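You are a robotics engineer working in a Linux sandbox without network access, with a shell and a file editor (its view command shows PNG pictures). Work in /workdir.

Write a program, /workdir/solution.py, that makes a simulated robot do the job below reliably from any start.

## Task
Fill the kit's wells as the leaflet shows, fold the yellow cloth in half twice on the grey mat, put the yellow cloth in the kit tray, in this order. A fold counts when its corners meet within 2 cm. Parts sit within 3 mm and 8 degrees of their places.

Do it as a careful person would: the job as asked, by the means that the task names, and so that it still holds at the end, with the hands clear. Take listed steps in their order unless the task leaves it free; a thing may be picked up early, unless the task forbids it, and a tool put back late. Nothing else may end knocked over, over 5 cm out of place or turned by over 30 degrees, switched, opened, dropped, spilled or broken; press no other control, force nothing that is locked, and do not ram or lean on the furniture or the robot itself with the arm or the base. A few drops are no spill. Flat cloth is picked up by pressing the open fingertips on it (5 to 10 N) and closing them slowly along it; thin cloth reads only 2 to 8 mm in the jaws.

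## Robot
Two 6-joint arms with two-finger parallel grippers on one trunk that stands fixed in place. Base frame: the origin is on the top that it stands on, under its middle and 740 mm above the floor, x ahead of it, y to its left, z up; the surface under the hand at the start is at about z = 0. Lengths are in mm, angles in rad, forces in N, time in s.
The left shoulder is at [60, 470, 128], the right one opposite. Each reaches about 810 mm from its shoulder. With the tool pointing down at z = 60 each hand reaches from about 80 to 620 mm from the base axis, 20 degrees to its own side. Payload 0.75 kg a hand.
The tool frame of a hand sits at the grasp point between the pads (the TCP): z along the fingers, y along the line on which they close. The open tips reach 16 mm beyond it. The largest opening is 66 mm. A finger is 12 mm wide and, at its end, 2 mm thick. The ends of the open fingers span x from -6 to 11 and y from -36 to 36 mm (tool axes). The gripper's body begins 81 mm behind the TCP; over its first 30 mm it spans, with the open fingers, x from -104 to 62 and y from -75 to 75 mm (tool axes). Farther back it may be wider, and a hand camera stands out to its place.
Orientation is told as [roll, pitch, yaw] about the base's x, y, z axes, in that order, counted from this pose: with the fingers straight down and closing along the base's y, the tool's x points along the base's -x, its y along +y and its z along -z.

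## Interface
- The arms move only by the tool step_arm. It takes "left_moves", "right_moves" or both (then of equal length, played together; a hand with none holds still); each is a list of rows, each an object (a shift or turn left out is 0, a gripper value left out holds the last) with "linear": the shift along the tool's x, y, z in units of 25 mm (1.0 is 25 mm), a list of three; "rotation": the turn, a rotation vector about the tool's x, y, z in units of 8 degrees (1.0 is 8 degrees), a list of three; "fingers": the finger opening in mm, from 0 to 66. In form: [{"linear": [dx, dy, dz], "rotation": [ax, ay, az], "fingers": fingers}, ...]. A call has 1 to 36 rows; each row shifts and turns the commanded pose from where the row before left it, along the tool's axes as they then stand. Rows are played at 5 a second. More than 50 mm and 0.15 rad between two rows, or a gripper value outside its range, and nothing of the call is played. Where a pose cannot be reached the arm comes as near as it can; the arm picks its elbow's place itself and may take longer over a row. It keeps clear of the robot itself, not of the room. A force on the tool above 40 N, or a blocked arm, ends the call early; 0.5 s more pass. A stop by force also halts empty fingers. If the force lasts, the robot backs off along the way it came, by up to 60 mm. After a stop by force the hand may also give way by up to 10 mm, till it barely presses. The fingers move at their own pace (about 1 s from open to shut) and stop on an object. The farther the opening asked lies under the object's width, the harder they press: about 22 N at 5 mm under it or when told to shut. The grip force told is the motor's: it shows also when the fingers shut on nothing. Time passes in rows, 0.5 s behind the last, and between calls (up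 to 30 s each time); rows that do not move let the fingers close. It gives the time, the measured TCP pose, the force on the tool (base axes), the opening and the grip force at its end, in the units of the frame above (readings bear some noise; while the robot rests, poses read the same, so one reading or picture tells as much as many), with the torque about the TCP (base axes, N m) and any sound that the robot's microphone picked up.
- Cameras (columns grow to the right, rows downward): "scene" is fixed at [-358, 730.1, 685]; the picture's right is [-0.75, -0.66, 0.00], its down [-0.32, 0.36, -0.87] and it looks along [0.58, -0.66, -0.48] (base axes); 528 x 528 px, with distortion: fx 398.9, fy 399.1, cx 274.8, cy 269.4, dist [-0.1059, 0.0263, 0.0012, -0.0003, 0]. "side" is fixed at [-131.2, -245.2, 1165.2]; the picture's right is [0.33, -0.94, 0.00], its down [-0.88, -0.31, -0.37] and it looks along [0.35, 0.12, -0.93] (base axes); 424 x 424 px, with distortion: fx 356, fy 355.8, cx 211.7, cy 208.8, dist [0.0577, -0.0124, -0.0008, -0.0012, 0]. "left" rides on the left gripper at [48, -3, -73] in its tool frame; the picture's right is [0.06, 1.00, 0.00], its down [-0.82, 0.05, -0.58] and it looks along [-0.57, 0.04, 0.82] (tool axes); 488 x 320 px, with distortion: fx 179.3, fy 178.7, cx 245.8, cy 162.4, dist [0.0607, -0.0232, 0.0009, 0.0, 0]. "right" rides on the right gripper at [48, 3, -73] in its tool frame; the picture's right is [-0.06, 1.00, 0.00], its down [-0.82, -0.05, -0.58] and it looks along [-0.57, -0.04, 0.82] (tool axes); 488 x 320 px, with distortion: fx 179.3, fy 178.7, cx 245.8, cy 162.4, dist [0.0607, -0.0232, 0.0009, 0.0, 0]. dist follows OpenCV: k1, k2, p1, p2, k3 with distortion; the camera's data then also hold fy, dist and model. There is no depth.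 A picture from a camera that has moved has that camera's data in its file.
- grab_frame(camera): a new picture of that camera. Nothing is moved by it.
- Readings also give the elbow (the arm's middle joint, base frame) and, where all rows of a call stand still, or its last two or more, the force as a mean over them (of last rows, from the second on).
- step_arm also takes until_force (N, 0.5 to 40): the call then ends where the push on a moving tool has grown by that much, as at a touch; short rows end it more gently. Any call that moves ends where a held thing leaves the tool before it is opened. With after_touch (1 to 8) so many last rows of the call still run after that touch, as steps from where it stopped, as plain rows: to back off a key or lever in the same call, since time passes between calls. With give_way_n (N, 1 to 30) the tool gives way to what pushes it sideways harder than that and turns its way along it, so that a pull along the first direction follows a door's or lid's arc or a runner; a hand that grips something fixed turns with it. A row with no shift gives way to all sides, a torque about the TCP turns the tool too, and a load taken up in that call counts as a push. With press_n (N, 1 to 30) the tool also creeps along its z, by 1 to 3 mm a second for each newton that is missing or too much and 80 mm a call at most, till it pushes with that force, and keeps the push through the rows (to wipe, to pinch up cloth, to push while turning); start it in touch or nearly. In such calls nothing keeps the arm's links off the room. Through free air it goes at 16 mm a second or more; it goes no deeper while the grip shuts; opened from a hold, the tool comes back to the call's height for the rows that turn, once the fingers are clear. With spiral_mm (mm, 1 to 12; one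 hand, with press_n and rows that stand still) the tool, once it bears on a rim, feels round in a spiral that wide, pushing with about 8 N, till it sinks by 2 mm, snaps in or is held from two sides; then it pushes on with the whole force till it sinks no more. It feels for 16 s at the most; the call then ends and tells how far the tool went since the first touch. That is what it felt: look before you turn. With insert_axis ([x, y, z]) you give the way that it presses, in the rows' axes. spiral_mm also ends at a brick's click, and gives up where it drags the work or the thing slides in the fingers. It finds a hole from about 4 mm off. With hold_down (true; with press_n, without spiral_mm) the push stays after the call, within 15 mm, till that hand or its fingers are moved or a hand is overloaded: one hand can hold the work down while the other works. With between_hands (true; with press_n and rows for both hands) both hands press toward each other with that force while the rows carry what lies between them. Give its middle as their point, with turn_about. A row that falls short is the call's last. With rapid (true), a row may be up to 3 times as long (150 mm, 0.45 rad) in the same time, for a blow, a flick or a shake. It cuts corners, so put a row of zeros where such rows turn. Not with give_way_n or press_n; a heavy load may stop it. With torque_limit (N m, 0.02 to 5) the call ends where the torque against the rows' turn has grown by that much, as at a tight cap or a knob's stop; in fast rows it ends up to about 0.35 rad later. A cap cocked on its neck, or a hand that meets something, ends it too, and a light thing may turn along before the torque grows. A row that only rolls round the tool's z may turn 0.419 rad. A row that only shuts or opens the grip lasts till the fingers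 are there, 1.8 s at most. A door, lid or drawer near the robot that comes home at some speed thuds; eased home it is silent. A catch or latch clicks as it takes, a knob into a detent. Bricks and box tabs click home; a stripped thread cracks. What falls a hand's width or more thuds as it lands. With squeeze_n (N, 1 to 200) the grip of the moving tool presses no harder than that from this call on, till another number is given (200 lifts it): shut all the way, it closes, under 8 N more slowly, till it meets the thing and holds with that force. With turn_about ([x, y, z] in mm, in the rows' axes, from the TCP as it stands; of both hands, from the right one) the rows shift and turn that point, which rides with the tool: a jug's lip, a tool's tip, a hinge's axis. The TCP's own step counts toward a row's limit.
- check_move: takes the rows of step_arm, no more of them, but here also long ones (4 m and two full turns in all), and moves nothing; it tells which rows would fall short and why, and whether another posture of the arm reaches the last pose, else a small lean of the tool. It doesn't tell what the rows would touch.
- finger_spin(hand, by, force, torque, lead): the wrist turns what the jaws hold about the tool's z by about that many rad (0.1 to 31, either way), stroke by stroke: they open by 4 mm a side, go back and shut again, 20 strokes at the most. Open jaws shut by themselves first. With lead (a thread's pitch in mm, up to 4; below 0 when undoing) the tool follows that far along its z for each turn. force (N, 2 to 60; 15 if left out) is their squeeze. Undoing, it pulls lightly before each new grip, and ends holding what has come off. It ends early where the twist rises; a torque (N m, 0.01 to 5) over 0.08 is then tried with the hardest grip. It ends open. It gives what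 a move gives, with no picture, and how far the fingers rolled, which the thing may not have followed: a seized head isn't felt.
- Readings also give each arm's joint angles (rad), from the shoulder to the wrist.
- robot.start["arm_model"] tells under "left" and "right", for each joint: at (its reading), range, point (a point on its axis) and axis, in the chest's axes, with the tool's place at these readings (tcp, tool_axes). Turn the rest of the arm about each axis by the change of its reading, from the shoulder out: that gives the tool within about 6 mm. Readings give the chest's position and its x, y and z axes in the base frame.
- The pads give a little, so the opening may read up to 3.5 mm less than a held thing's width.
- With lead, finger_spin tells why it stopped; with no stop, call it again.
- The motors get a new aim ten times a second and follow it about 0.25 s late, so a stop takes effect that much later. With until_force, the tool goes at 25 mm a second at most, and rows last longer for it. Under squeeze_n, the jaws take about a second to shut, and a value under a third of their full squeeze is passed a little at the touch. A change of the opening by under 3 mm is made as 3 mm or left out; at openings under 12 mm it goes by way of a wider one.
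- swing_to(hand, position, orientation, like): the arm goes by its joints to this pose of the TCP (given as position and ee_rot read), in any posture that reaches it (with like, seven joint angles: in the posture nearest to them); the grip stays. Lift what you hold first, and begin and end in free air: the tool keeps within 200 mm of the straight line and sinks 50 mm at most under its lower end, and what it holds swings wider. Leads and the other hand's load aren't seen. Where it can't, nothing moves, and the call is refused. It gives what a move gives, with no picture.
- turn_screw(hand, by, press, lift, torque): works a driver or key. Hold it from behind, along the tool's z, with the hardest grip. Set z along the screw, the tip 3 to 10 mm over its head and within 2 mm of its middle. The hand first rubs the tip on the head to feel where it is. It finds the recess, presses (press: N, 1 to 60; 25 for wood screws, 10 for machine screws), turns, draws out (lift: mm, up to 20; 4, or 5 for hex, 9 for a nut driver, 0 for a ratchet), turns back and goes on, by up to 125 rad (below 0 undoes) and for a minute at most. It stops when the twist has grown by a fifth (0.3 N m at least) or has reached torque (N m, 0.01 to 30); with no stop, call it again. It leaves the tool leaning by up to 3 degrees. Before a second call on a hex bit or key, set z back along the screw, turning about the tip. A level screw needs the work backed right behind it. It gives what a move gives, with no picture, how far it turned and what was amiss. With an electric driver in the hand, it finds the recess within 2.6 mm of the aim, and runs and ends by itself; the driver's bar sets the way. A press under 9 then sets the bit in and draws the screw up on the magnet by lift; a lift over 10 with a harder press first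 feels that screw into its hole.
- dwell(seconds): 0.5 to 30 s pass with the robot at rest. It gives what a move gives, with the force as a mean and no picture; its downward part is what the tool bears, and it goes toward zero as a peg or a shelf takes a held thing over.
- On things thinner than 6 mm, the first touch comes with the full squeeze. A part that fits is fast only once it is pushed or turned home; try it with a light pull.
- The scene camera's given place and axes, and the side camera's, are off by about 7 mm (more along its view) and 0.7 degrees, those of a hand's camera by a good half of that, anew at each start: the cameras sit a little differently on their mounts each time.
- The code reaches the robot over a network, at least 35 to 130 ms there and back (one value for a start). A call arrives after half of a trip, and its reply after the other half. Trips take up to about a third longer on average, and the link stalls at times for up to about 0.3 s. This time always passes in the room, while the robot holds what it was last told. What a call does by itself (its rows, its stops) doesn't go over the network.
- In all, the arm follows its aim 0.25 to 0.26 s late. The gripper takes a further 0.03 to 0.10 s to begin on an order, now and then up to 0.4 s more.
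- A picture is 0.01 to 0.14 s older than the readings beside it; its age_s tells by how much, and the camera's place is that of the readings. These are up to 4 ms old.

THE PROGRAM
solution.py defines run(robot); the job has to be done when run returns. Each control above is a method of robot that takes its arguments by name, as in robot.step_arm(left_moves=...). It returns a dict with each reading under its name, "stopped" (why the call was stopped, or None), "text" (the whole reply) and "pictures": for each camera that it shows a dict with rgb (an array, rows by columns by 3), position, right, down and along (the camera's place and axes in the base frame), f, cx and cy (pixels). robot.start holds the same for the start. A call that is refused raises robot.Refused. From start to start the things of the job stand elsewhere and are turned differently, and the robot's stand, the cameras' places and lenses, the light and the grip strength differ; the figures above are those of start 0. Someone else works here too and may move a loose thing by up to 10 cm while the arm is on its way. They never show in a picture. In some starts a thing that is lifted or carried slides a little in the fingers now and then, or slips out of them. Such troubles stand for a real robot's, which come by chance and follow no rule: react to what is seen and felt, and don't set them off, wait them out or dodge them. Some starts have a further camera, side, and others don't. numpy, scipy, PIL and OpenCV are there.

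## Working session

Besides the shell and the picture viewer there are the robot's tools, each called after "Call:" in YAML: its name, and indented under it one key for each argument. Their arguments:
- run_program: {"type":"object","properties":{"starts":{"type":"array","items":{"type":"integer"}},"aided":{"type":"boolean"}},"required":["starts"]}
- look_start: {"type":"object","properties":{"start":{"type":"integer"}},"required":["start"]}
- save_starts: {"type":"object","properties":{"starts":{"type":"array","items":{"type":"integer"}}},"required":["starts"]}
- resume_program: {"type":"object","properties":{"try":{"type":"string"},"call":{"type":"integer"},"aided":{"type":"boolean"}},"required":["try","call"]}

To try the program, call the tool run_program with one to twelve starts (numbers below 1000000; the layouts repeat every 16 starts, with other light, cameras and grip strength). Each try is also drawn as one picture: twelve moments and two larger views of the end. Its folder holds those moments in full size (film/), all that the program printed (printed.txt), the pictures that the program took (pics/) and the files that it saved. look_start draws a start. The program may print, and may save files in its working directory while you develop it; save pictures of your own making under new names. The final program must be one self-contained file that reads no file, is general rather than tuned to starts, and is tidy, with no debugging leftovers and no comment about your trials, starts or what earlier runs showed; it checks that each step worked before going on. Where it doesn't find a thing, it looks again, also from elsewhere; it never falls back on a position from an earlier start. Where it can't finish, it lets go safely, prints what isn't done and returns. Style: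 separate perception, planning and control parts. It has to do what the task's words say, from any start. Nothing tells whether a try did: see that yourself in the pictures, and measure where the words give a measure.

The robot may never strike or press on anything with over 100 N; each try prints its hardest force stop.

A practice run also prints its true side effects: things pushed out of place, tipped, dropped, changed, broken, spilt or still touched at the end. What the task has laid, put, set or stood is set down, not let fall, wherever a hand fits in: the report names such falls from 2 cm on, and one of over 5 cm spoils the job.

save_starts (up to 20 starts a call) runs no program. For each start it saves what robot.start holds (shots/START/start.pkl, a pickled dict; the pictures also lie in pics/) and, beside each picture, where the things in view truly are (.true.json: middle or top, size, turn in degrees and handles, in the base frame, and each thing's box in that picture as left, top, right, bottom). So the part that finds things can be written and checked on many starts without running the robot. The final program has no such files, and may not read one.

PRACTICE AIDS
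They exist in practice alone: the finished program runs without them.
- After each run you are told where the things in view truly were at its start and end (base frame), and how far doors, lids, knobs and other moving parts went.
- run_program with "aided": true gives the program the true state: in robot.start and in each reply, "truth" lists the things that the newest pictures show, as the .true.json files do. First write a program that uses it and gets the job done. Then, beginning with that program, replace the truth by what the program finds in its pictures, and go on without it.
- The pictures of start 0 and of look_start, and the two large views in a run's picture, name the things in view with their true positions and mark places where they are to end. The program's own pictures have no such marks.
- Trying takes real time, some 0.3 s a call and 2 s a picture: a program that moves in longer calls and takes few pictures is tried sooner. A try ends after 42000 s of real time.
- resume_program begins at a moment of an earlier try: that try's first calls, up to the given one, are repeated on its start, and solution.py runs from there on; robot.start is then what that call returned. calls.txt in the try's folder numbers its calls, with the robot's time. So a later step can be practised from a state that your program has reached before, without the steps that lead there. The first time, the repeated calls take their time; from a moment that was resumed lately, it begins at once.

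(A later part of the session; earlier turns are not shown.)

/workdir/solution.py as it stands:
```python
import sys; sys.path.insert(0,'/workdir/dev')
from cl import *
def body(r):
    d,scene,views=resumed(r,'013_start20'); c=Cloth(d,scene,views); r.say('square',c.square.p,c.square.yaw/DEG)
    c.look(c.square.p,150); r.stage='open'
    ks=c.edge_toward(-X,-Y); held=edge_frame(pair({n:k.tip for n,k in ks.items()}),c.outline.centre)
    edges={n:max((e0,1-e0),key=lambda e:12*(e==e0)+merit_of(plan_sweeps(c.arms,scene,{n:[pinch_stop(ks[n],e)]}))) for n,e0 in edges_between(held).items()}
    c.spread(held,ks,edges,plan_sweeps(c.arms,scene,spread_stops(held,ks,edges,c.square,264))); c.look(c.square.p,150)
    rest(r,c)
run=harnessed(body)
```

```bash
cd /workdir && wc -l src/*.py dev/*.py solution.py
```

```text
   242 src/10_geometry.py
    55 src/20_parts.py
   221 src/30_views.py
   173 src/35_scene.py
   119 src/40_find_parts.py
    97 src/45_find_cloth.py
   222 src/50_paths.py
   278 src/55_cloth_plans.py
   215 src/60_control.py
    36 src/80_job.py
   125 src/82_kit.py
   215 src/84_cloth.py
    45 dev/an.py
    27 dev/ana.py
     2 dev/build.py
    13 dev/calall.py
     9 dev/calls.py
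    48 dev/cl.py
     8 dev/e2.py
    63 dev/errfit.py
    42 dev/fingerfit.py
    20 dev/fr.py
    32 dev/harness.py
    82 dev/lib.py
    10 dev/moved.py
    16 dev/outl.py
    49 dev/proffit.py
  2002 dev/prog.py
    24 dev/show.py
    12 dev/snaps.py
    32 dev/trayba.py
    76 dev/trayfit.py
    13 dev/zoom.py
    10 solution.py
  4633 total
```

```bash
cd /workdir && cat src/55_cloth_plans.py
```

```text
# ======================================================================================
# Planning: sweeps with the cloth
# ======================================================================================

# Leans of a hand: about the line on which its fingers close, and toward its inner finger.
PINCH_LEANS = grid([0, -14, 14, -26, 26, -36, 36, -45, 45], [0]) * DEG
FREE_LEANS = np.array([lean for lean in grid([0, -14, 14, -26, 26, -36, 36, -45, 45, -55, 55], [0, -15, 15, -30, 30, -45, 45])
                       if norm(lean) < 62]) * DEG
PINCH_GAP, PINCH_OVERHANG = 30.0, 5.0
IMPOSSIBLE = -500


@dataclass
class Stop:
    """A place that the fingertips pass, the way from them in which the inner finger lies, and the lean toward it that suits."""
    point: np.ndarray
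    inner: np.ndarray
    lean: float = 0.0


@dataclass
class Sweep:
    """The tool poses of one hand from its pinch to its release; side is that of the inner finger along the tool's y."""
    poses: list
    surfaces: list
    side: int
    gap: float
    merit: float

    def through(self, stops):
        """The poses, shifted sideways to stops that lie a little off those planned for."""
        return [pose.shifted((stop.point - pose(TIP)) * [1, 1, 0]) for pose, stop in zip(self.poses, stops)]


class Choices:
    """All ways in which a hand can stand at each of its stops, and how good they are by room and reach."""

    def __init__(self, arm, scene, stops, gap, side):
        self.side, self.gap, self.stages, body = side, gap, [], hand_points(gap)
        for stop in stops:
            leans = FREE_LEANS if self.stages else PINCH_LEANS
            yaw = bearing(side * stop.inner) - np.pi / 2
            poses = [tool_pose(stop.point, yaw, pitch, -side * toward) * Pose(-TIP) for pitch, toward in leans]
            poses = [pose.shifted(max(0.1 - pose(body)[:, 2].min(), 0) * Z) for pose in poses]
            joints = np.array([arm.joints(pose) for pose in poses])
            ease = np.array([arm.margin(q) for q in joints])
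            kept = np.flatnonzero(ease >= min(0.04, ease.max()))
            surfaces = np.array([arm.surface(q, body) for q in joints[kept]])
            merit = (self.rate(room_for(scene, surfaces)) + 30 * np.minimum(ease[kept] - 0.3, 0) - 1e3 * (ease[kept] < 0.04)
                     - 5 * norm((leans[kept] - [0, stop.lean]) * [1, 1.5]))
            self.stages.append(([poses[index] for index in kept], joints[kept], surfaces, merit))

    @staticmethod
    def rate(room):
        return room - 16 - 1e3 * (room < 2)

    def best(self, others=None):
        """The best sweep, if the other arm has these surfaces at the stops."""
        totals, trails, last = np.zeros(1), [[]], None
        for index, (_, joints, surfaces, merit) in enumerate(self.stages):
            if others is not None:
                merit = merit + self.rate(room_beside(others[index], surfaces))
            steps = np.zeros((1, len(joints))) if last is None else abs(last[:, None] - joints)[..., 3:].max(-1)
            table = totals[:, None] + merit - 3 * steps - 1e3 * (steps > 2.6)
            totals, trails, last = table.max(0), [trails[before] + [choice] for choice, before in enumerate(table.argmax(0))], joints
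        chosen = list(zip(self.stages, trails[totals.argmax()]))
        return Sweep([stage[0][choice] for stage, choice in chosen], [stage[2][choice] for stage, choice in chosen],
                     self.side, self.gap, totals.max())


def merit_of(sweeps):
    return sum(sweep.merit for sweep in sweeps.values())


def plan_sweeps(arms, scene, stops):
    """The best way to take one hand, or both together, through their stops, leaning as room and reach need."""
    choices = {name: [Choices(arms[name], scene, own, P_.gap, side) for side in (1, -1)] for name, own in stops.items()}

    def best(name, others=None):
        return max((choice.best(others) for choice in choices[name]), key=lambda sweep: sweep.merit)

    alone = {name: best(name) for name in stops}
    if len(stops) == 1 or merit_of(alone) < IMPOSSIBLE:
        return alone
    plans = []
    for first, second in itertools.permutations(stops):
        plan = {first: best(first, [stop.point + np.outer(np.arange(0, 240, 20), Z) for stop in stops[second]])}
        for name, other in ((second, first), (first, second), (second, first)):
            plan[name] = best(name, plan[other].surfaces)
        plans.append(plan)
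    return max(plans, key=merit_of)


def pinch_stop(corner, edge):
    """The stop beside a corner at which the outer finger stands just beyond one of its edges, and the inner one on the cloth."""
    along, other = corner.edges[edge], corner.edges[1 - edge]
    inward = unit(other - (other @ along) * along)
    aside = P_.aside + np.clip((P_.gap - P_.overhang) * (other @ along) / (other @ inward), 0, 20)
    return Stop(corner.tip + aside * along + (P_.gap / 2 - P_.overhang) * inward, inward)


def grip_of(pinch):
    """Where the fingertips hold the cloth once they are shut."""
    return pinch.point + P_.gap / 2 * pinch.inner


def turning(start, end, share):
    return heading(bearing(start) + share * wrap(bearing(end) - bearing(start)))


def pair(points):
    return np.array([points["right"], points["left"]])


def edge_frame(ends, inside):
    """A frame at the middle of the edge from one point to another: x toward the inside, y along it; it may be mirrored."""
    along = unit((ends[1] - ends[0]) * [1, 1, 0])
    middle, across = at_height(np.mean(ends, 0), 0), np.cross(along, Z)
    return Pose(middle, np.c_[across * np.sign(across @ (inside - middle)), along, Z])


def drag_stops(pinch, goal):
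    """Stops that draw the cloth over the table by one corner."""
    start, back = grip_of(pinch), unit(grip_of(pinch) - goal)
    inner = heading(bearing(back) + np.clip(wrap(bearing(pinch.inner) - bearing(back)), -45 * DEG, 45 * DEG))
    return [pinch, Stop(start - 15 * back + 30 * Z, pinch.inner), Stop((start + goal) / 2 + 30 * Z, inner),
            Stop(goal + 25 * back + 25 * Z, inner), Stop(goal + P_.height * Z, inner)]


def edges_between(held):
    """For each hand, which edge of its corner leads to the other hand's corner."""
    clockwise = np.linalg.det(held.R) > 0
    return {"right": int(clockwise), "left": int(not clockwise)}


HANGING = 3


def spread_stops(held, corners, edges, square, width):
    """Stops that lift the cloth by the ends of an edge till it hangs, and lay it out with that edge at the square's far side."""
    stops, (onward, across, _), turned = {}, square.R.T, np.linalg.det(held.R)
    apart = min(norm(corners["left"].tip - corners["right"].tip) - 2 * P_.aside, width)
    for name, side in (("right", -1), ("left", 1)):
        pinch, body = pinch_stop(corners[name], edges[name]), turned * onward
        last = body if edges[name] == edges_between(held)[name] else turned * side * across
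        halfway = (held.p + square(-100 * X)) / 2 + side * apart / 2 * turning(held.R[:, 1], across, 0.5)
        stops[name] = [pinch, Stop(grip_of(pinch) + 70 * Z, turning(pinch.inner, held.R[:, 0], 0.5)),
                       Stop(halfway + 230 * Z, turning(held.R[:, 0], body, 0.5))]
        stops[name] += [Stop(square([x, side * width / 2, z]), turning(body, last, share))
                        for x, z, share in ((-150, 340, 0), (-140, 285, 0), (-15, 140, 0.4), (95, 30, 1), (126, P_.height, 1))]
    return stops


def spread_options(outline):
    """Pairs of corners that may be the ends of one of the cloth's edges, the likeliest first, with how likely."""
    corners, options = outline.corners(), []
    for first, second in itertools.permutations(corners, 2):
        arc, chord = (second.place - first.place) % len(outline.points), norm(second.tip - first.tip)
        if arc <= len(outline.points) / 2 and 130 < chord < 330:
            passed = max([c.merit for c in corners if 0 < (c.place - first.place) % len(outline.points) < arc], default=0)
            edge = np.exp(-((arc - CLOTH_SIDE) / 45) ** 2 - ((arc - chord) / 60) ** 2)
            options.append((first.merit + second.merit + edge - 0.5 * passed + 0.3 * min(chord / 260, 1) - 0.02 * max(chord - 305, 0), first, second))
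    return sorted(options, key=lambda option: -option[0])


def plan_spread(arms, scene, outline, square):
    """The best pair of corners that the hands can spread the cloth by: (likelihood, edge frame, corners, edges, sweeps), or None."""
    best = (-np.inf,)
    for likely, *ends in spread_options(outline)[:6]:
        for right, left in itertools.permutations(ends):
            corners, held = {"right": right, "left": left}, edge_frame([right.tip, left.tip], outline.centre)
            if likely <= best[0] or held.R[:, 1] @ square.R[:, 1] < -0.35:
                continue
            edges = {name: max((edge, 1 - edge), key=lambda e: 12 * (e == edge) + merit_of(plan_sweeps(arms, scene, {name: [pinch_stop(corners[name], e)]})))
                     for name, edge in edges_between(held).items()}
            sweeps = plan_sweeps(arms, scene, spread_stops(held, corners, edges, square, CLOTH_SIDE - 2 * P_.aside))
            if merit_of(sweeps) > IMPOSSIBLE:
                best = max(best, (likely + merit_of(sweeps) / 500, held, corners, edges, sweeps), key=lambda plan: plan[0])
    return best if len(best) > 1 else None


def plan_drag(arms, scene, outline, square):
    """The best way to draw the cloth out by one corner: (hand, corner, edge, goal, sweeps), or None."""
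    goals = square(np.concatenate([reach * heading(np.arange(0, 360, 15) * DEG) for reach in (190, 245)]))
    goals = goals[(abs(scene.mat.inverse()(goals)) < MAT_HALF + [15, 15, 1]).all(1)]
    options = []
    for corner, goal in itertools.product(outline.corners(), goals):
        way, length = unit(goal - corner.tip), norm(goal - corner.tip)
        trail = np.linspace(corner.tip, goal, 12)[:, None] + np.linspace(80, 15, 12)[:, None, None] * np.array([[-1], [0], [1]]) * np.cross(Z, way)
        if length > 90 and room_for(scene, trail.reshape(-1, 3) + 15 * Z) > 0:
            drawn_out = min(((goal - outline.points) @ way).max(), 430) / 430
            options.append((corner.merit + 0.6 * way @ unit(corner.tip - outline.centre) - 0.6 * way @ corner.inward + 2 * drawn_out, corner, goal))
    for _, corner, goal in sorted(options, key=lambda option: -option[0])[:25]:
        plans = [(name, corner, edge, goal, plan_sweeps(arms, scene, {name: drag_stops(pinch_stop(corner, edge), goal)}))
                 for name in arms for edge in (0, 1)]
        best = max(plans, key=lambda plan: merit_of(plan[-1]))
        if merit_of(best[-1]) > IMPOSSIBLE:
            return best
    return None


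def fold_stops(held, grips, pinches, pull, free=None):
    """Stops that lift an edge, which draws the opposite edge nearer, and then lay it down on that.

    held and free are the frames of the two edges; the cloth hangs straight down on the way from the peak, so no layer drags another.
    """
    stops, local = {}, {name: held.inverse()(grip) * [1, 1, 0] for name, grip in grips.items()}
    inset = np.mean([grip[0] for grip in local.values()])
    if free is None:
        free = held * Pose(min(inset - pull + P_.trail, CLOTH_SIDE) * X, np.diag([-1, 1, 1]))
    for name, grip in local.items():
        onward, first = held.R[:, 0], pinches[name].inner
        last = -free.R @ held.R.T @ first
        peak = free([CLOTH_SIDE / 2 + grip[0] - inset, grip[1], CLOTH_SIDE / 2 - inset + P_.peak])
        landing = free(grip + P_.short * X + P_.height * Z)
        stops[name] = [pinches[name], Stop(held(grip + 50 * Z), turning(first, onward, 0.4)), Stop(held(grip + [-pull, 0, 150]), onward),
                       Stop(peak, onward), Stop((peak + landing) / 2 + P_.bow * Z, turning(onward, last, 0.4), P_.lean / 2), Stop(landing, last, P_.lean)]
    return stops


def tray_stops(held, grips, pinches, tray):
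    """Stops that lift the folded cloth by an edge, and lay it in the tray's bay away from the side that it comes from."""
    laid = tray * Pose([P_.bay_x, P_.bay_y, TRAY_FLOOR], [[0, np.sign(held.R[:, 1] @ tray.R[:, 0]), 0], [1, 0, 0], [0, 0, 1]])
    stops = {}
    for name, grip in grips.items():
        grip, inner = held.inverse()(grip) * [1, 1, 0], laid.R[:, 0]
        above = laid(grip + [105, 0, 250])
        stops[name] = [pinches[name], Stop(held(grip + 70 * Z), held.R[:, 0]), Stop(held(grip + 245 * Z), held.R[:, 0]),
                       Stop((held(grip + 255 * Z) + above) / 2, inner), Stop(above, inner)]
        stops[name] += [Stop(laid(grip + [x, 0, z]), inner) for x, z in ((115, 140), (60, 70), (15, 25), (0, P_.height))]
    return stops


class P_:
    bay_x, bay_y = -42, -55
    trail, peak, short, height, bow, lean = 195, 0, 0, 12, 0, 0
    aside, gap, overhang = 18, 30, 6
    keep, opening, away, rounds = 1, 30, 0, 6


def square_corners(square):
    """The corners of a flat cloth, anticlockwise from the near right one."""
    tips = square(np.array([(-1, -1, 0), (1, -1, 0), (1, 1, 0), (-1, 1, 0)]) * CLOTH_SIDE / 2)
    return [Corner(tips[index], unit(tips[[(index + 1) % 4, index - 1]] - tips[index])) for index in range(4)]


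def place_for_square(arms, scene):
    """Where on the mat the cloth can lie flat with room and reach for the hands at its corners."""
    def merit(square):
        corners = square_corners(square)
        pinches = [("right", 0, 0), ("right", 1, 0), ("left", 2, 1), ("left", 3, 1)]
        room = room_for(scene, square(outline(np.array([CLOTH_SIDE / 2, CLOTH_SIDE / 2, 5]), 20)), most=25)
        return room + sum(merit_of(plan_sweeps(arms, scene, {name: [pinch_stop(corners[index], edge)]})) for name, index, edge in pinches)

    squares = [placed(*place) for place in grid(np.arange(170, 261, 10), [160, 175, 190], np.array([0, -8]) * DEG)]
    return max(squares, key=lambda square: merit(square) + 0.03 * square.p[0] + 20 * square.yaw)


def cloth_lookouts(arm, spot, spread):
    """Tool poses from which a hand's camera sees the table round a spot, strip by strip, from as nearly above as it can."""
    toward = np.sign(arm.shoulder[1])
    poses = []
    for x, y in np.array([(-0.45, 0.95), (0.45, 0.3), (-0.45, -0.3), (0.45, -0.95)]) * [spread, toward * spread]:
        target = at_height(spot, 0) + [x, y, 0]
        options = (gaze(arm, target + [0, toward * 70, height] + back * unit((arm.shoulder - target) * [1, 1, 0]), target, -toward * 90 * DEG)
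                   for back in (0, 40, -40, 80, -80, 120, 170, 230, 300) for height in (330, 290))
        poses += itertools.islice((pose for pose in options if arm.margin(arm.joints(pose)) > 0.06), 1)
    return poses


def gaze(arm, eye, spot, yaw):
    """A tool pose with the camera at eye that has a spot in the part of its picture that the fingers leave free."""
    level = tool_pose([0, 0, 0], yaw).R
    sight, wanted = level @ unit([-0.25, 0, 1]), unit(spot - eye)
    R = rotation(unit(np.cross(sight, wanted)) * np.arccos(sight @ wanted)) @ level
    return Pose(eye - R @ arm.mount.p, R)
```

```bash
cd /workdir && cat src/84_cloth.py && cat solution.py && cat dev/cl.py && cat dev/harness.py
```

```text
# ======================================================================================
# The job: the cloth
# ======================================================================================

PARKS = {"left": tool_pose([300, 400, 230], -60 * DEG), "right": tool_pose([260, -330, 230], 45 * DEG)}


class Grips:
    """The hands as they pinch, carry and release the cloth."""

    def __init__(self, driver, scene):
        self.driver, self.scene, self.hands = driver, scene, driver.hands

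    def park(self, name):
        if norm(self.hands[name].goal.p - PARKS[name].p) > 30:
            self.driver.swing(self.scene, name, PARKS[name], FULL_GAP)

    def approach(self, sweeps, corners):
        """Brings the hands above their corners; gives these as they show from there, or None if the cloth is gone."""
        if "right" not in sweeps:
            self.park("right")
        if "right" in sweeps and norm((self.hands["left"].goal.p - sweeps["right"].poses[0].p)[:2]) < 300:
            self.park("left")
        for name in sorted(sweeps, reverse=True):
            self.driver.swing(self.scene, name, sweeps[name].poses[0].shifted(90 * Z), sweeps[name].gap)
        seen = {}
        for name, corner in corners.items():
            close = Outline([self.driver.look(name)], self.scene, corner.tip, 80, 1)
            seen[name] = close.corner_near(corner.tip, 22) or corner
            LOG("aim", name, seen[name].tip - corner.tip, round(corner.merit, 2), round(seen[name].merit, 2), seen[name].facts)
            if norm(close.points - seen[name].tip).min() > 15:
                return None
        return seen

    def take(self, sweeps, stops):
        """Pinches the cloth at the first stops; gives where the hands hold it, or None if one doesn't."""
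        above = {name: sweep.through(stops[name])[0].shifted(25 * Z) for name, sweep in sweeps.items()}
        self.driver.move(above, speed=120)
        self.driver.settle(above, tolerance=2, tries=2)
        for name in sweeps:
            self.hands[name].accept()
        self.driver.move({name: pose.shifted(-19 * Z) for name, pose in above.items()}, speed=50)
        for name, sweep in sweeps.items():
            self.driver.pinch(name, sweep.side)
        if self.hold(sweeps):
            return {name: self.hands[name].pose(TIP) for name in sweeps}
        LOG("MISSED")
        self.release({name: own[0].inner for name, own in stops.items()})
        return None

    def hold(self, names):
        return all(self.hands[name].gap > 0.7 for name in names)

    def carry(self, sweeps, stops, first, last=None, speed=110):
        """Takes the hands through some of their stops together, to the end even if the cloth slips from one."""
        routes = {name: sweep.through(stops[name])[first:last] for name, sweep in sweeps.items()}
        for _ in range(3):
            if not self.driver.move(routes, speed):
                return
            passed = min(np.argmin([norm(pose.p - self.hands[name].pose.p) for pose in route]) for name, route in routes.items())
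            routes = {name: route[passed:] for name, route in routes.items()}

    def stretch(self, way, widest):
        """Draws the hands apart till the cloth between them is taut; gives how far apart they hold it."""
        def width():
            return (self.hands["left"].pose(TIP) - self.hands["right"].pose(TIP)) @ way

        for apart, options in ((width() + 8, {}), (widest, {"until_force": 5})):
            shift = max(apart - width(), 0) / 2 * way
            stopped = self.driver.move({"left": self.hands["left"].goal.shifted(shift), "right": self.hands["right"].goal.shifted(-shift)}, 25, **options)
        LOG("stretch", round(width()), bool(stopped), self.hands["left"].force, self.hands["right"].force)
        return width() - 4

    def release(self, inward):
        """Opens the hands away from the cloth, which lies toward inward, and lifts them."""
        hands = {name: self.hands[name] for name in inward}
        self.driver.slide_fingers({name: P_.keep * np.sign(hand.pose.R[:, 1] @ inward[name]) for name, hand in hands.items()}, P_.opening)
        self.driver.move({name: hand.goal.shifted(70 * Z - P_.away * inward[name]) for name, hand in hands.items()}, speed=80)


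class Cloth:
    """Spreads and folds the cloth, and lays it in the tray."""

    def __init__(self, driver, scene, views):
        self.driver, self.scene, self.arms = driver, scene, driver.arms
        self.grips = Grips(driver, scene)
        self.square = place_for_square(self.arms, scene)
        self.outline = Outline(views, scene, scene.mat.p, 500, 4)

    def look(self, spot, spread, name="left"):
        """Finds the cloth's outline round a spot."""
        self.grips.park(OTHER[name])
        views = []
        for _ in range(3):
            for pose in cloth_lookouts(self.arms[name], spot, spread):
                self.driver.swing(self.scene, name, pose, FULL_GAP)
                views.append(self.driver.look(name))
            self.outline = Outline(views, self.scene, spot, 400, 2)
            if self.outline.sure.mean() > 0.97:
                break
            spot = self.outline.points[~self.outline.sure].mean(0)
        LOOKED(self, len(views))

    def is_flat(self):
        sides, stray = self.outline.sides()
        return sides.min() > 283 and sides.max() < 312 and stray < 14

    def flatten(self):
        spread = True
        for _ in range(P_.rounds):
            if self.is_flat():
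                return True
            plan = plan_spread(self.arms, self.scene, self.outline, self.square)
            LOG("options", [round(o[0], 2) for o in spread_options(self.outline)[:4]], plan and round(plan[0], 2))
            spread = plan and (not spread or self.outline.area > 0.4 * CLOTH_SIDE ** 2 and plan[0] > 1.0)
            if spread:
                self.spread(*plan[1:])
            else:
                self.drag()
            self.look(self.square.p, 150)
        return self.is_flat()

    def drag(self):
        plan = plan_drag(self.arms, self.scene, self.outline, self.square)
        if plan is None:
            raise Unfinished("no hand can get at the cloth")
        name, corner, edge, goal, sweeps = plan
        LOG("DRAG", name, corner.tip, goal, WHICH(corner))
        corners = self.grips.approach(sweeps, {name: corner})
        if corners:
            stops = {name: drag_stops(pinch_stop(corners[name], edge), goal)}
            if self.grips.take(sweeps, stops):
                self.grips.carry(sweeps, stops, 1)
                self.grips.release({name: stops[name][-1].inner})

    def spread(self, held, corners, edges, sweeps):
        LOG("SPREAD", {n: (c.tip, WHICH(c), edges[n] == edges_between(held)[n], round(sweeps[n].merit)) for n, c in corners.items()}, round(np.linalg.det(held.R)))
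        corners = self.grips.approach(sweeps, corners)
        grips = corners and self.grips.take(sweeps, spread_stops(held, corners, edges, self.square, 0))
        if grips:
            width = min(norm(grips["left"] - grips["right"]) - 12, 240)
            self.grips.carry(sweeps, spread_stops(held, corners, edges, self.square, width), 1, HANGING + 1, speed=150)
            stops = spread_stops(held, corners, edges, self.square, self.grips.stretch(self.square.R[:, 1], 285))
            self.grips.carry(sweeps, stops, HANGING)
            self.grips.release({name: -np.linalg.det(held.R) * own[-1].inner for name, own in stops.items()})

    def edge_toward(self, way, first):
        """The corners of the flat cloth's edge that lies farthest toward a way; the right hand's is the one toward first."""
        corners = sorted(self.outline.four_corners(), key=lambda corner: -corner.tip @ way)[:2]
        return dict(zip(("right", "left"), sorted(corners, key=lambda corner: -corner.tip @ first)))

    def take_edge(self, corners, stops_for, tag):
        """Pinches an edge at both ends; gives its frame, the pinches, the grips and the sweeps, or None."""
        def pinches_at(corners, edges):
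            return edge_frame(pair({name: corner.tip for name, corner in corners.items()}), self.outline.centre), {
                name: pinch_stop(corner, edges[name]) for name, corner in corners.items()}

        plans, own = [], edges_between(pinches_at(corners, {"right": 0, "left": 0})[0])
        for swapped in itertools.product((0, 1), repeat=2):
            edges = {name: own[name] ^ swap for name, swap in zip(own, swapped)}
            held, pinches = pinches_at(corners, edges)
            sweeps = plan_sweeps(self.arms, self.scene, stops_for(held, {name: grip_of(pinch) for name, pinch in pinches.items()}, pinches))
            plans.append((merit_of(sweeps) - 100 * sum(swapped), edges, sweeps))
            if plans[-1][0] > IMPOSSIBLE:
                break
        merit, edges, sweeps = max(plans, key=lambda plan: plan[0])
        LOG(tag, [round(p[0]) for p in plans], {n: (c.tip, WHICH(c)) for n, c in corners.items()})
        corners = merit > IMPOSSIBLE and self.grips.approach(sweeps, corners)
        if not corners:
            return None
        held, pinches = pinches_at(corners, edges)
        grips = self.grips.take(sweeps, {name: [pinch] for name, pinch in pinches.items()})
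        SNAP(tag + " pinch")
        return grips and (held, pinches, grips, sweeps)

    def fold(self, corners, pull, tag):
        taken = self.take_edge(corners, lambda *edge: fold_stops(*edge, pull), tag)
        if not taken:
            return False
        held, pinches, grips, sweeps = taken
        stops = fold_stops(held, grips, pinches, pull)
        self.grips.carry(sweeps, stops, 1, 4)
        views, ends = [self.driver.look(name) for name in sweeps], {}
        for name, corner in corners.items():
            guess = held(held.inverse()(corner.tip) + (stops[name][-1].point - grips[name]) @ held.R[:, 0] * X + 2 * (P_.gap - P_.overhang) * X)
            found = [Outline([view], self.scene, guess, 90, 1).corner_near(guess, 45) for view in views]
            best = max(filter(None, found), key=lambda corner: corner.merit, default=None)
            ends[name] = best.tip if best else guess
            LOG("free", name, [f and (f.tip - guess, round(f.merit, 2)) for f in found])
        free = edge_frame(pair(ends), held.p)
        SNAP(tag + " peak", free, ())
        stops = fold_stops(held, grips, pinches, pull, free)
        self.grips.carry(sweeps, stops, 3, speed=80)
        self.driver.settle({name: sweep.through(stops[name])[-1] for name, sweep in sweeps.items()}, tolerance=2.5, tries=1)
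        SNAP(tag + " land", free)
        self.grips.release({name: -own[-1].inner for name, own in stops.items()})
        SNAP(tag + " free", free)
        self.look(free(75 * X), 90)
        return True

    def stow(self, corners):
        taken = self.take_edge(corners, lambda *edge: tray_stops(*edge, self.scene.tray), "stow")
        if not taken:
            return False
        held, pinches, grips, sweeps = taken
        stops = tray_stops(held, grips, pinches, self.scene.tray)
        self.grips.carry(sweeps, stops, 1, 5)
        SNAP("stow above")
        self.grips.carry(sweeps, stops, 5, speed=80)
        SNAP("stow land")
        self.grips.release({name: own[-1].inner for name, own in stops.items()})
        self.look(self.scene.tray([-40, 20, 0]), 50, "right")
        return True
import sys; sys.path.insert(0,'/workdir/dev')
from cl import *
def body(r):
    d,scene,views=resumed(r,'013_start20'); c=Cloth(d,scene,views); r.say('square',c.square.p,c.square.yaw/DEG)
    c.look(c.square.p,150); r.stage='open'
    ks=c.edge_toward(-X,-Y); held=edge_frame(pair({n:k.tip for n,k in ks.items()}),c.outline.centre)
    edges={n:max((e0,1-e0),key=lambda e:12*(e==e0)+merit_of(plan_sweeps(c.arms,scene,{n:[pinch_stop(ks[n],e)]}))) for n,e0 in edges_between(held).items()}
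    c.spread(held,ks,edges,plan_sweeps(c.arms,scene,spread_stops(held,ks,edges,c.square,264))); c.look(c.square.p,150)
    rest(r,c)
run=harnessed(body)
"""cloth experiment helpers"""
import os,re,pickle
from harness import *
from prog import *
START=int(re.search(r'start(\d+)',os.getcwd()).group(1)) if 'start' in os.getcwd() else 0
def ints(a): return np.round(a).astype(int).tolist()
def truth(r,d,tag=None):
    d.look('scene'); C=r.off(r.corners()); t=r.truth['yellow cloth']
    if tag: r.say(tag,ints(C),'sides',ints(norm(C-np.roll(C,1,0))),t['lies_open'],t['top_z'])
    return C
def hooks(r,d):
    r.keep.update(looks=[],snaps=[]); r.stage='heap'
    def which(c):
        dist=norm((r.off(r.corners())-c.tip)[:,:2]); return f'c{dist.argmin()}@{dist.min():.0f} m{c.merit:.2f}'
    def looked(c,n):
        idx=[i for i,x in enumerate(r.calls) if x['name']=='grab_frame'][-n]; C=r.off(r.corners()); t=r.truth['yellow cloth']; s,st=c.outline.sides()
        r.keep['looks'].append((r.stage,idx,len(r.calls))); D=norm(C[:,None]-C)[np.triu_indices(4,1)]
        r.say('LOOK',r.stage,n,ints(C),ints(np.sort(D)),t['lies_open'],t['top_z'],'| seen',round(c.outline.area/900),ints(s),round(st))
    def snap(tag,frame=None,names=('left','right')):
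        n0=len(r.calls)-2*(not names); [d.look(n) for n in names]; r.keep['snaps'].append((tag,n0,len(r.calls)))
        if frame: r.say(tag,ints(frame.inverse()(r.off(r.corners()))),[ints(frame.inverse()(h.pose(TIP))) for h in d.hands.values()],[h.gap for h in d.hands.values()])
    P.WHICH,P.LOOKED,P.SNAP=which,looked,snap
def parts_first(r):
    d=Driver(r); scene,views,miss=survey(d)
    tc=r.truth['kit tray']['centre']; r.off=scene.tray*placed(tc[0],tc[1],0).inverse()
    r.keep.update(arms=d.arms,scene=scene,off=r.off); say=P.LOG; P.LOG=lambda *a: r.say(*a) if a[0] in('again','SHORT') else None
    for part in PARTS: scene.parts[part]=search_part(views,part,scene) or Pose(r.off(at_height(r.truth[part.name]['centre'],0)))
    d.move({'left':PARKS['left']})
    k=Kit(d,scene)
    for part in PARTS: k.fill(part)
    k.travel(PARKS['right'],66); P.LOG=say; hooks(r,d)
    return d,scene,views
def resumed(r,run):
    L=pickle.load(open(f'/workdir/runs/{run}/log.pkl','rb')); k=L['keep']
    class R: start=L['calls'][0]['reply']
    d=Driver(R()); d.robot=r
    for n,h in d.hands.items(): h.arm=d.arms[n]=k['arms'][n]
    d.take(r.dwell(seconds=.5))
    for n in d.hands: d.synchronise(n)
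    r.off=k['off']; r.keep.update(arms=d.arms,scene=k['scene'],off=r.off); r.calls[0]=L['calls'][0]; hooks(r,d)
    return d,k['scene'],[d.look('left')]
def rest(r,c):
    r.stage='fold1'
    if not c.fold(c.edge_toward(X,-Y),0,'fold1'): return
    r.stage='fold2'
    if not c.fold(c.edge_toward(-Y,-X),90,'fold2'): return
    r.stage='stow'
    c.stow(c.edge_toward(-Y,-X))
import sys,pickle,time,traceback,shutil
sys.path.insert(0,'/workdir/dev')
import numpy as np
import prog as P
np.set_printoptions(precision=1,suppress=True,linewidth=200)
class Proxy:
    """records every call; keeps the truth; say() writes to log.txt"""
    def __init__(s,robot):
        s._r=robot; s.start=robot.start; s.Refused=robot.Refused; s.calls=[]; s.truth={}; s.t0=time.time(); s.time=0; s.f=open('log.txt','w'); s.keep={}; s.n=0
        s._note('start',{},robot.start); shutil.copy('/workdir/dev/prog.py','prog_used.py')
    def _note(s,name,kw,r):
        for t in r.get('truth',[]) or []:
            if 'centre' in t and not(t['name']=='leaflet' and t['centre'][1]>500): s.truth[t['name']]=t
        s.time=r.get('time',s.time); s.last=r
        s.calls.append(dict(name=name,kw=kw,reply=dict(r),truth=dict(s.truth),time=s.time))
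    def __getattr__(s,name):
        if name.startswith('_'): raise AttributeError(name)
        def call(**kw):
            r=getattr(s._r,name)(**kw); s.n+=1; s._note(name,kw,r)
            if r.get('stopped') and 'until_force' not in kw: s.say('STOP',r['stopped'][:150])
            return r
        return call
    def say(s,*a): print(f'[{s.n} {s.time:.0f}s]',*a,file=s.f,flush=True)
    def corners(s): return np.array(s.truth['yellow cloth']['own_corners'])
    def save(s): pickle.dump(dict(calls=s.calls,keep=s.keep),open('log.pkl','wb')); s.say('real',round(time.time()-s.t0))
def harnessed(body):
    def run(robot):
        r=Proxy(robot); P.LOG=r.say; P.ROBOT=r
        try: body(r)
        except BaseException: r.say(traceback.format_exc()); print(traceback.format_exc().splitlines()[-1][:80])
        finally: r.save()
    return run
```

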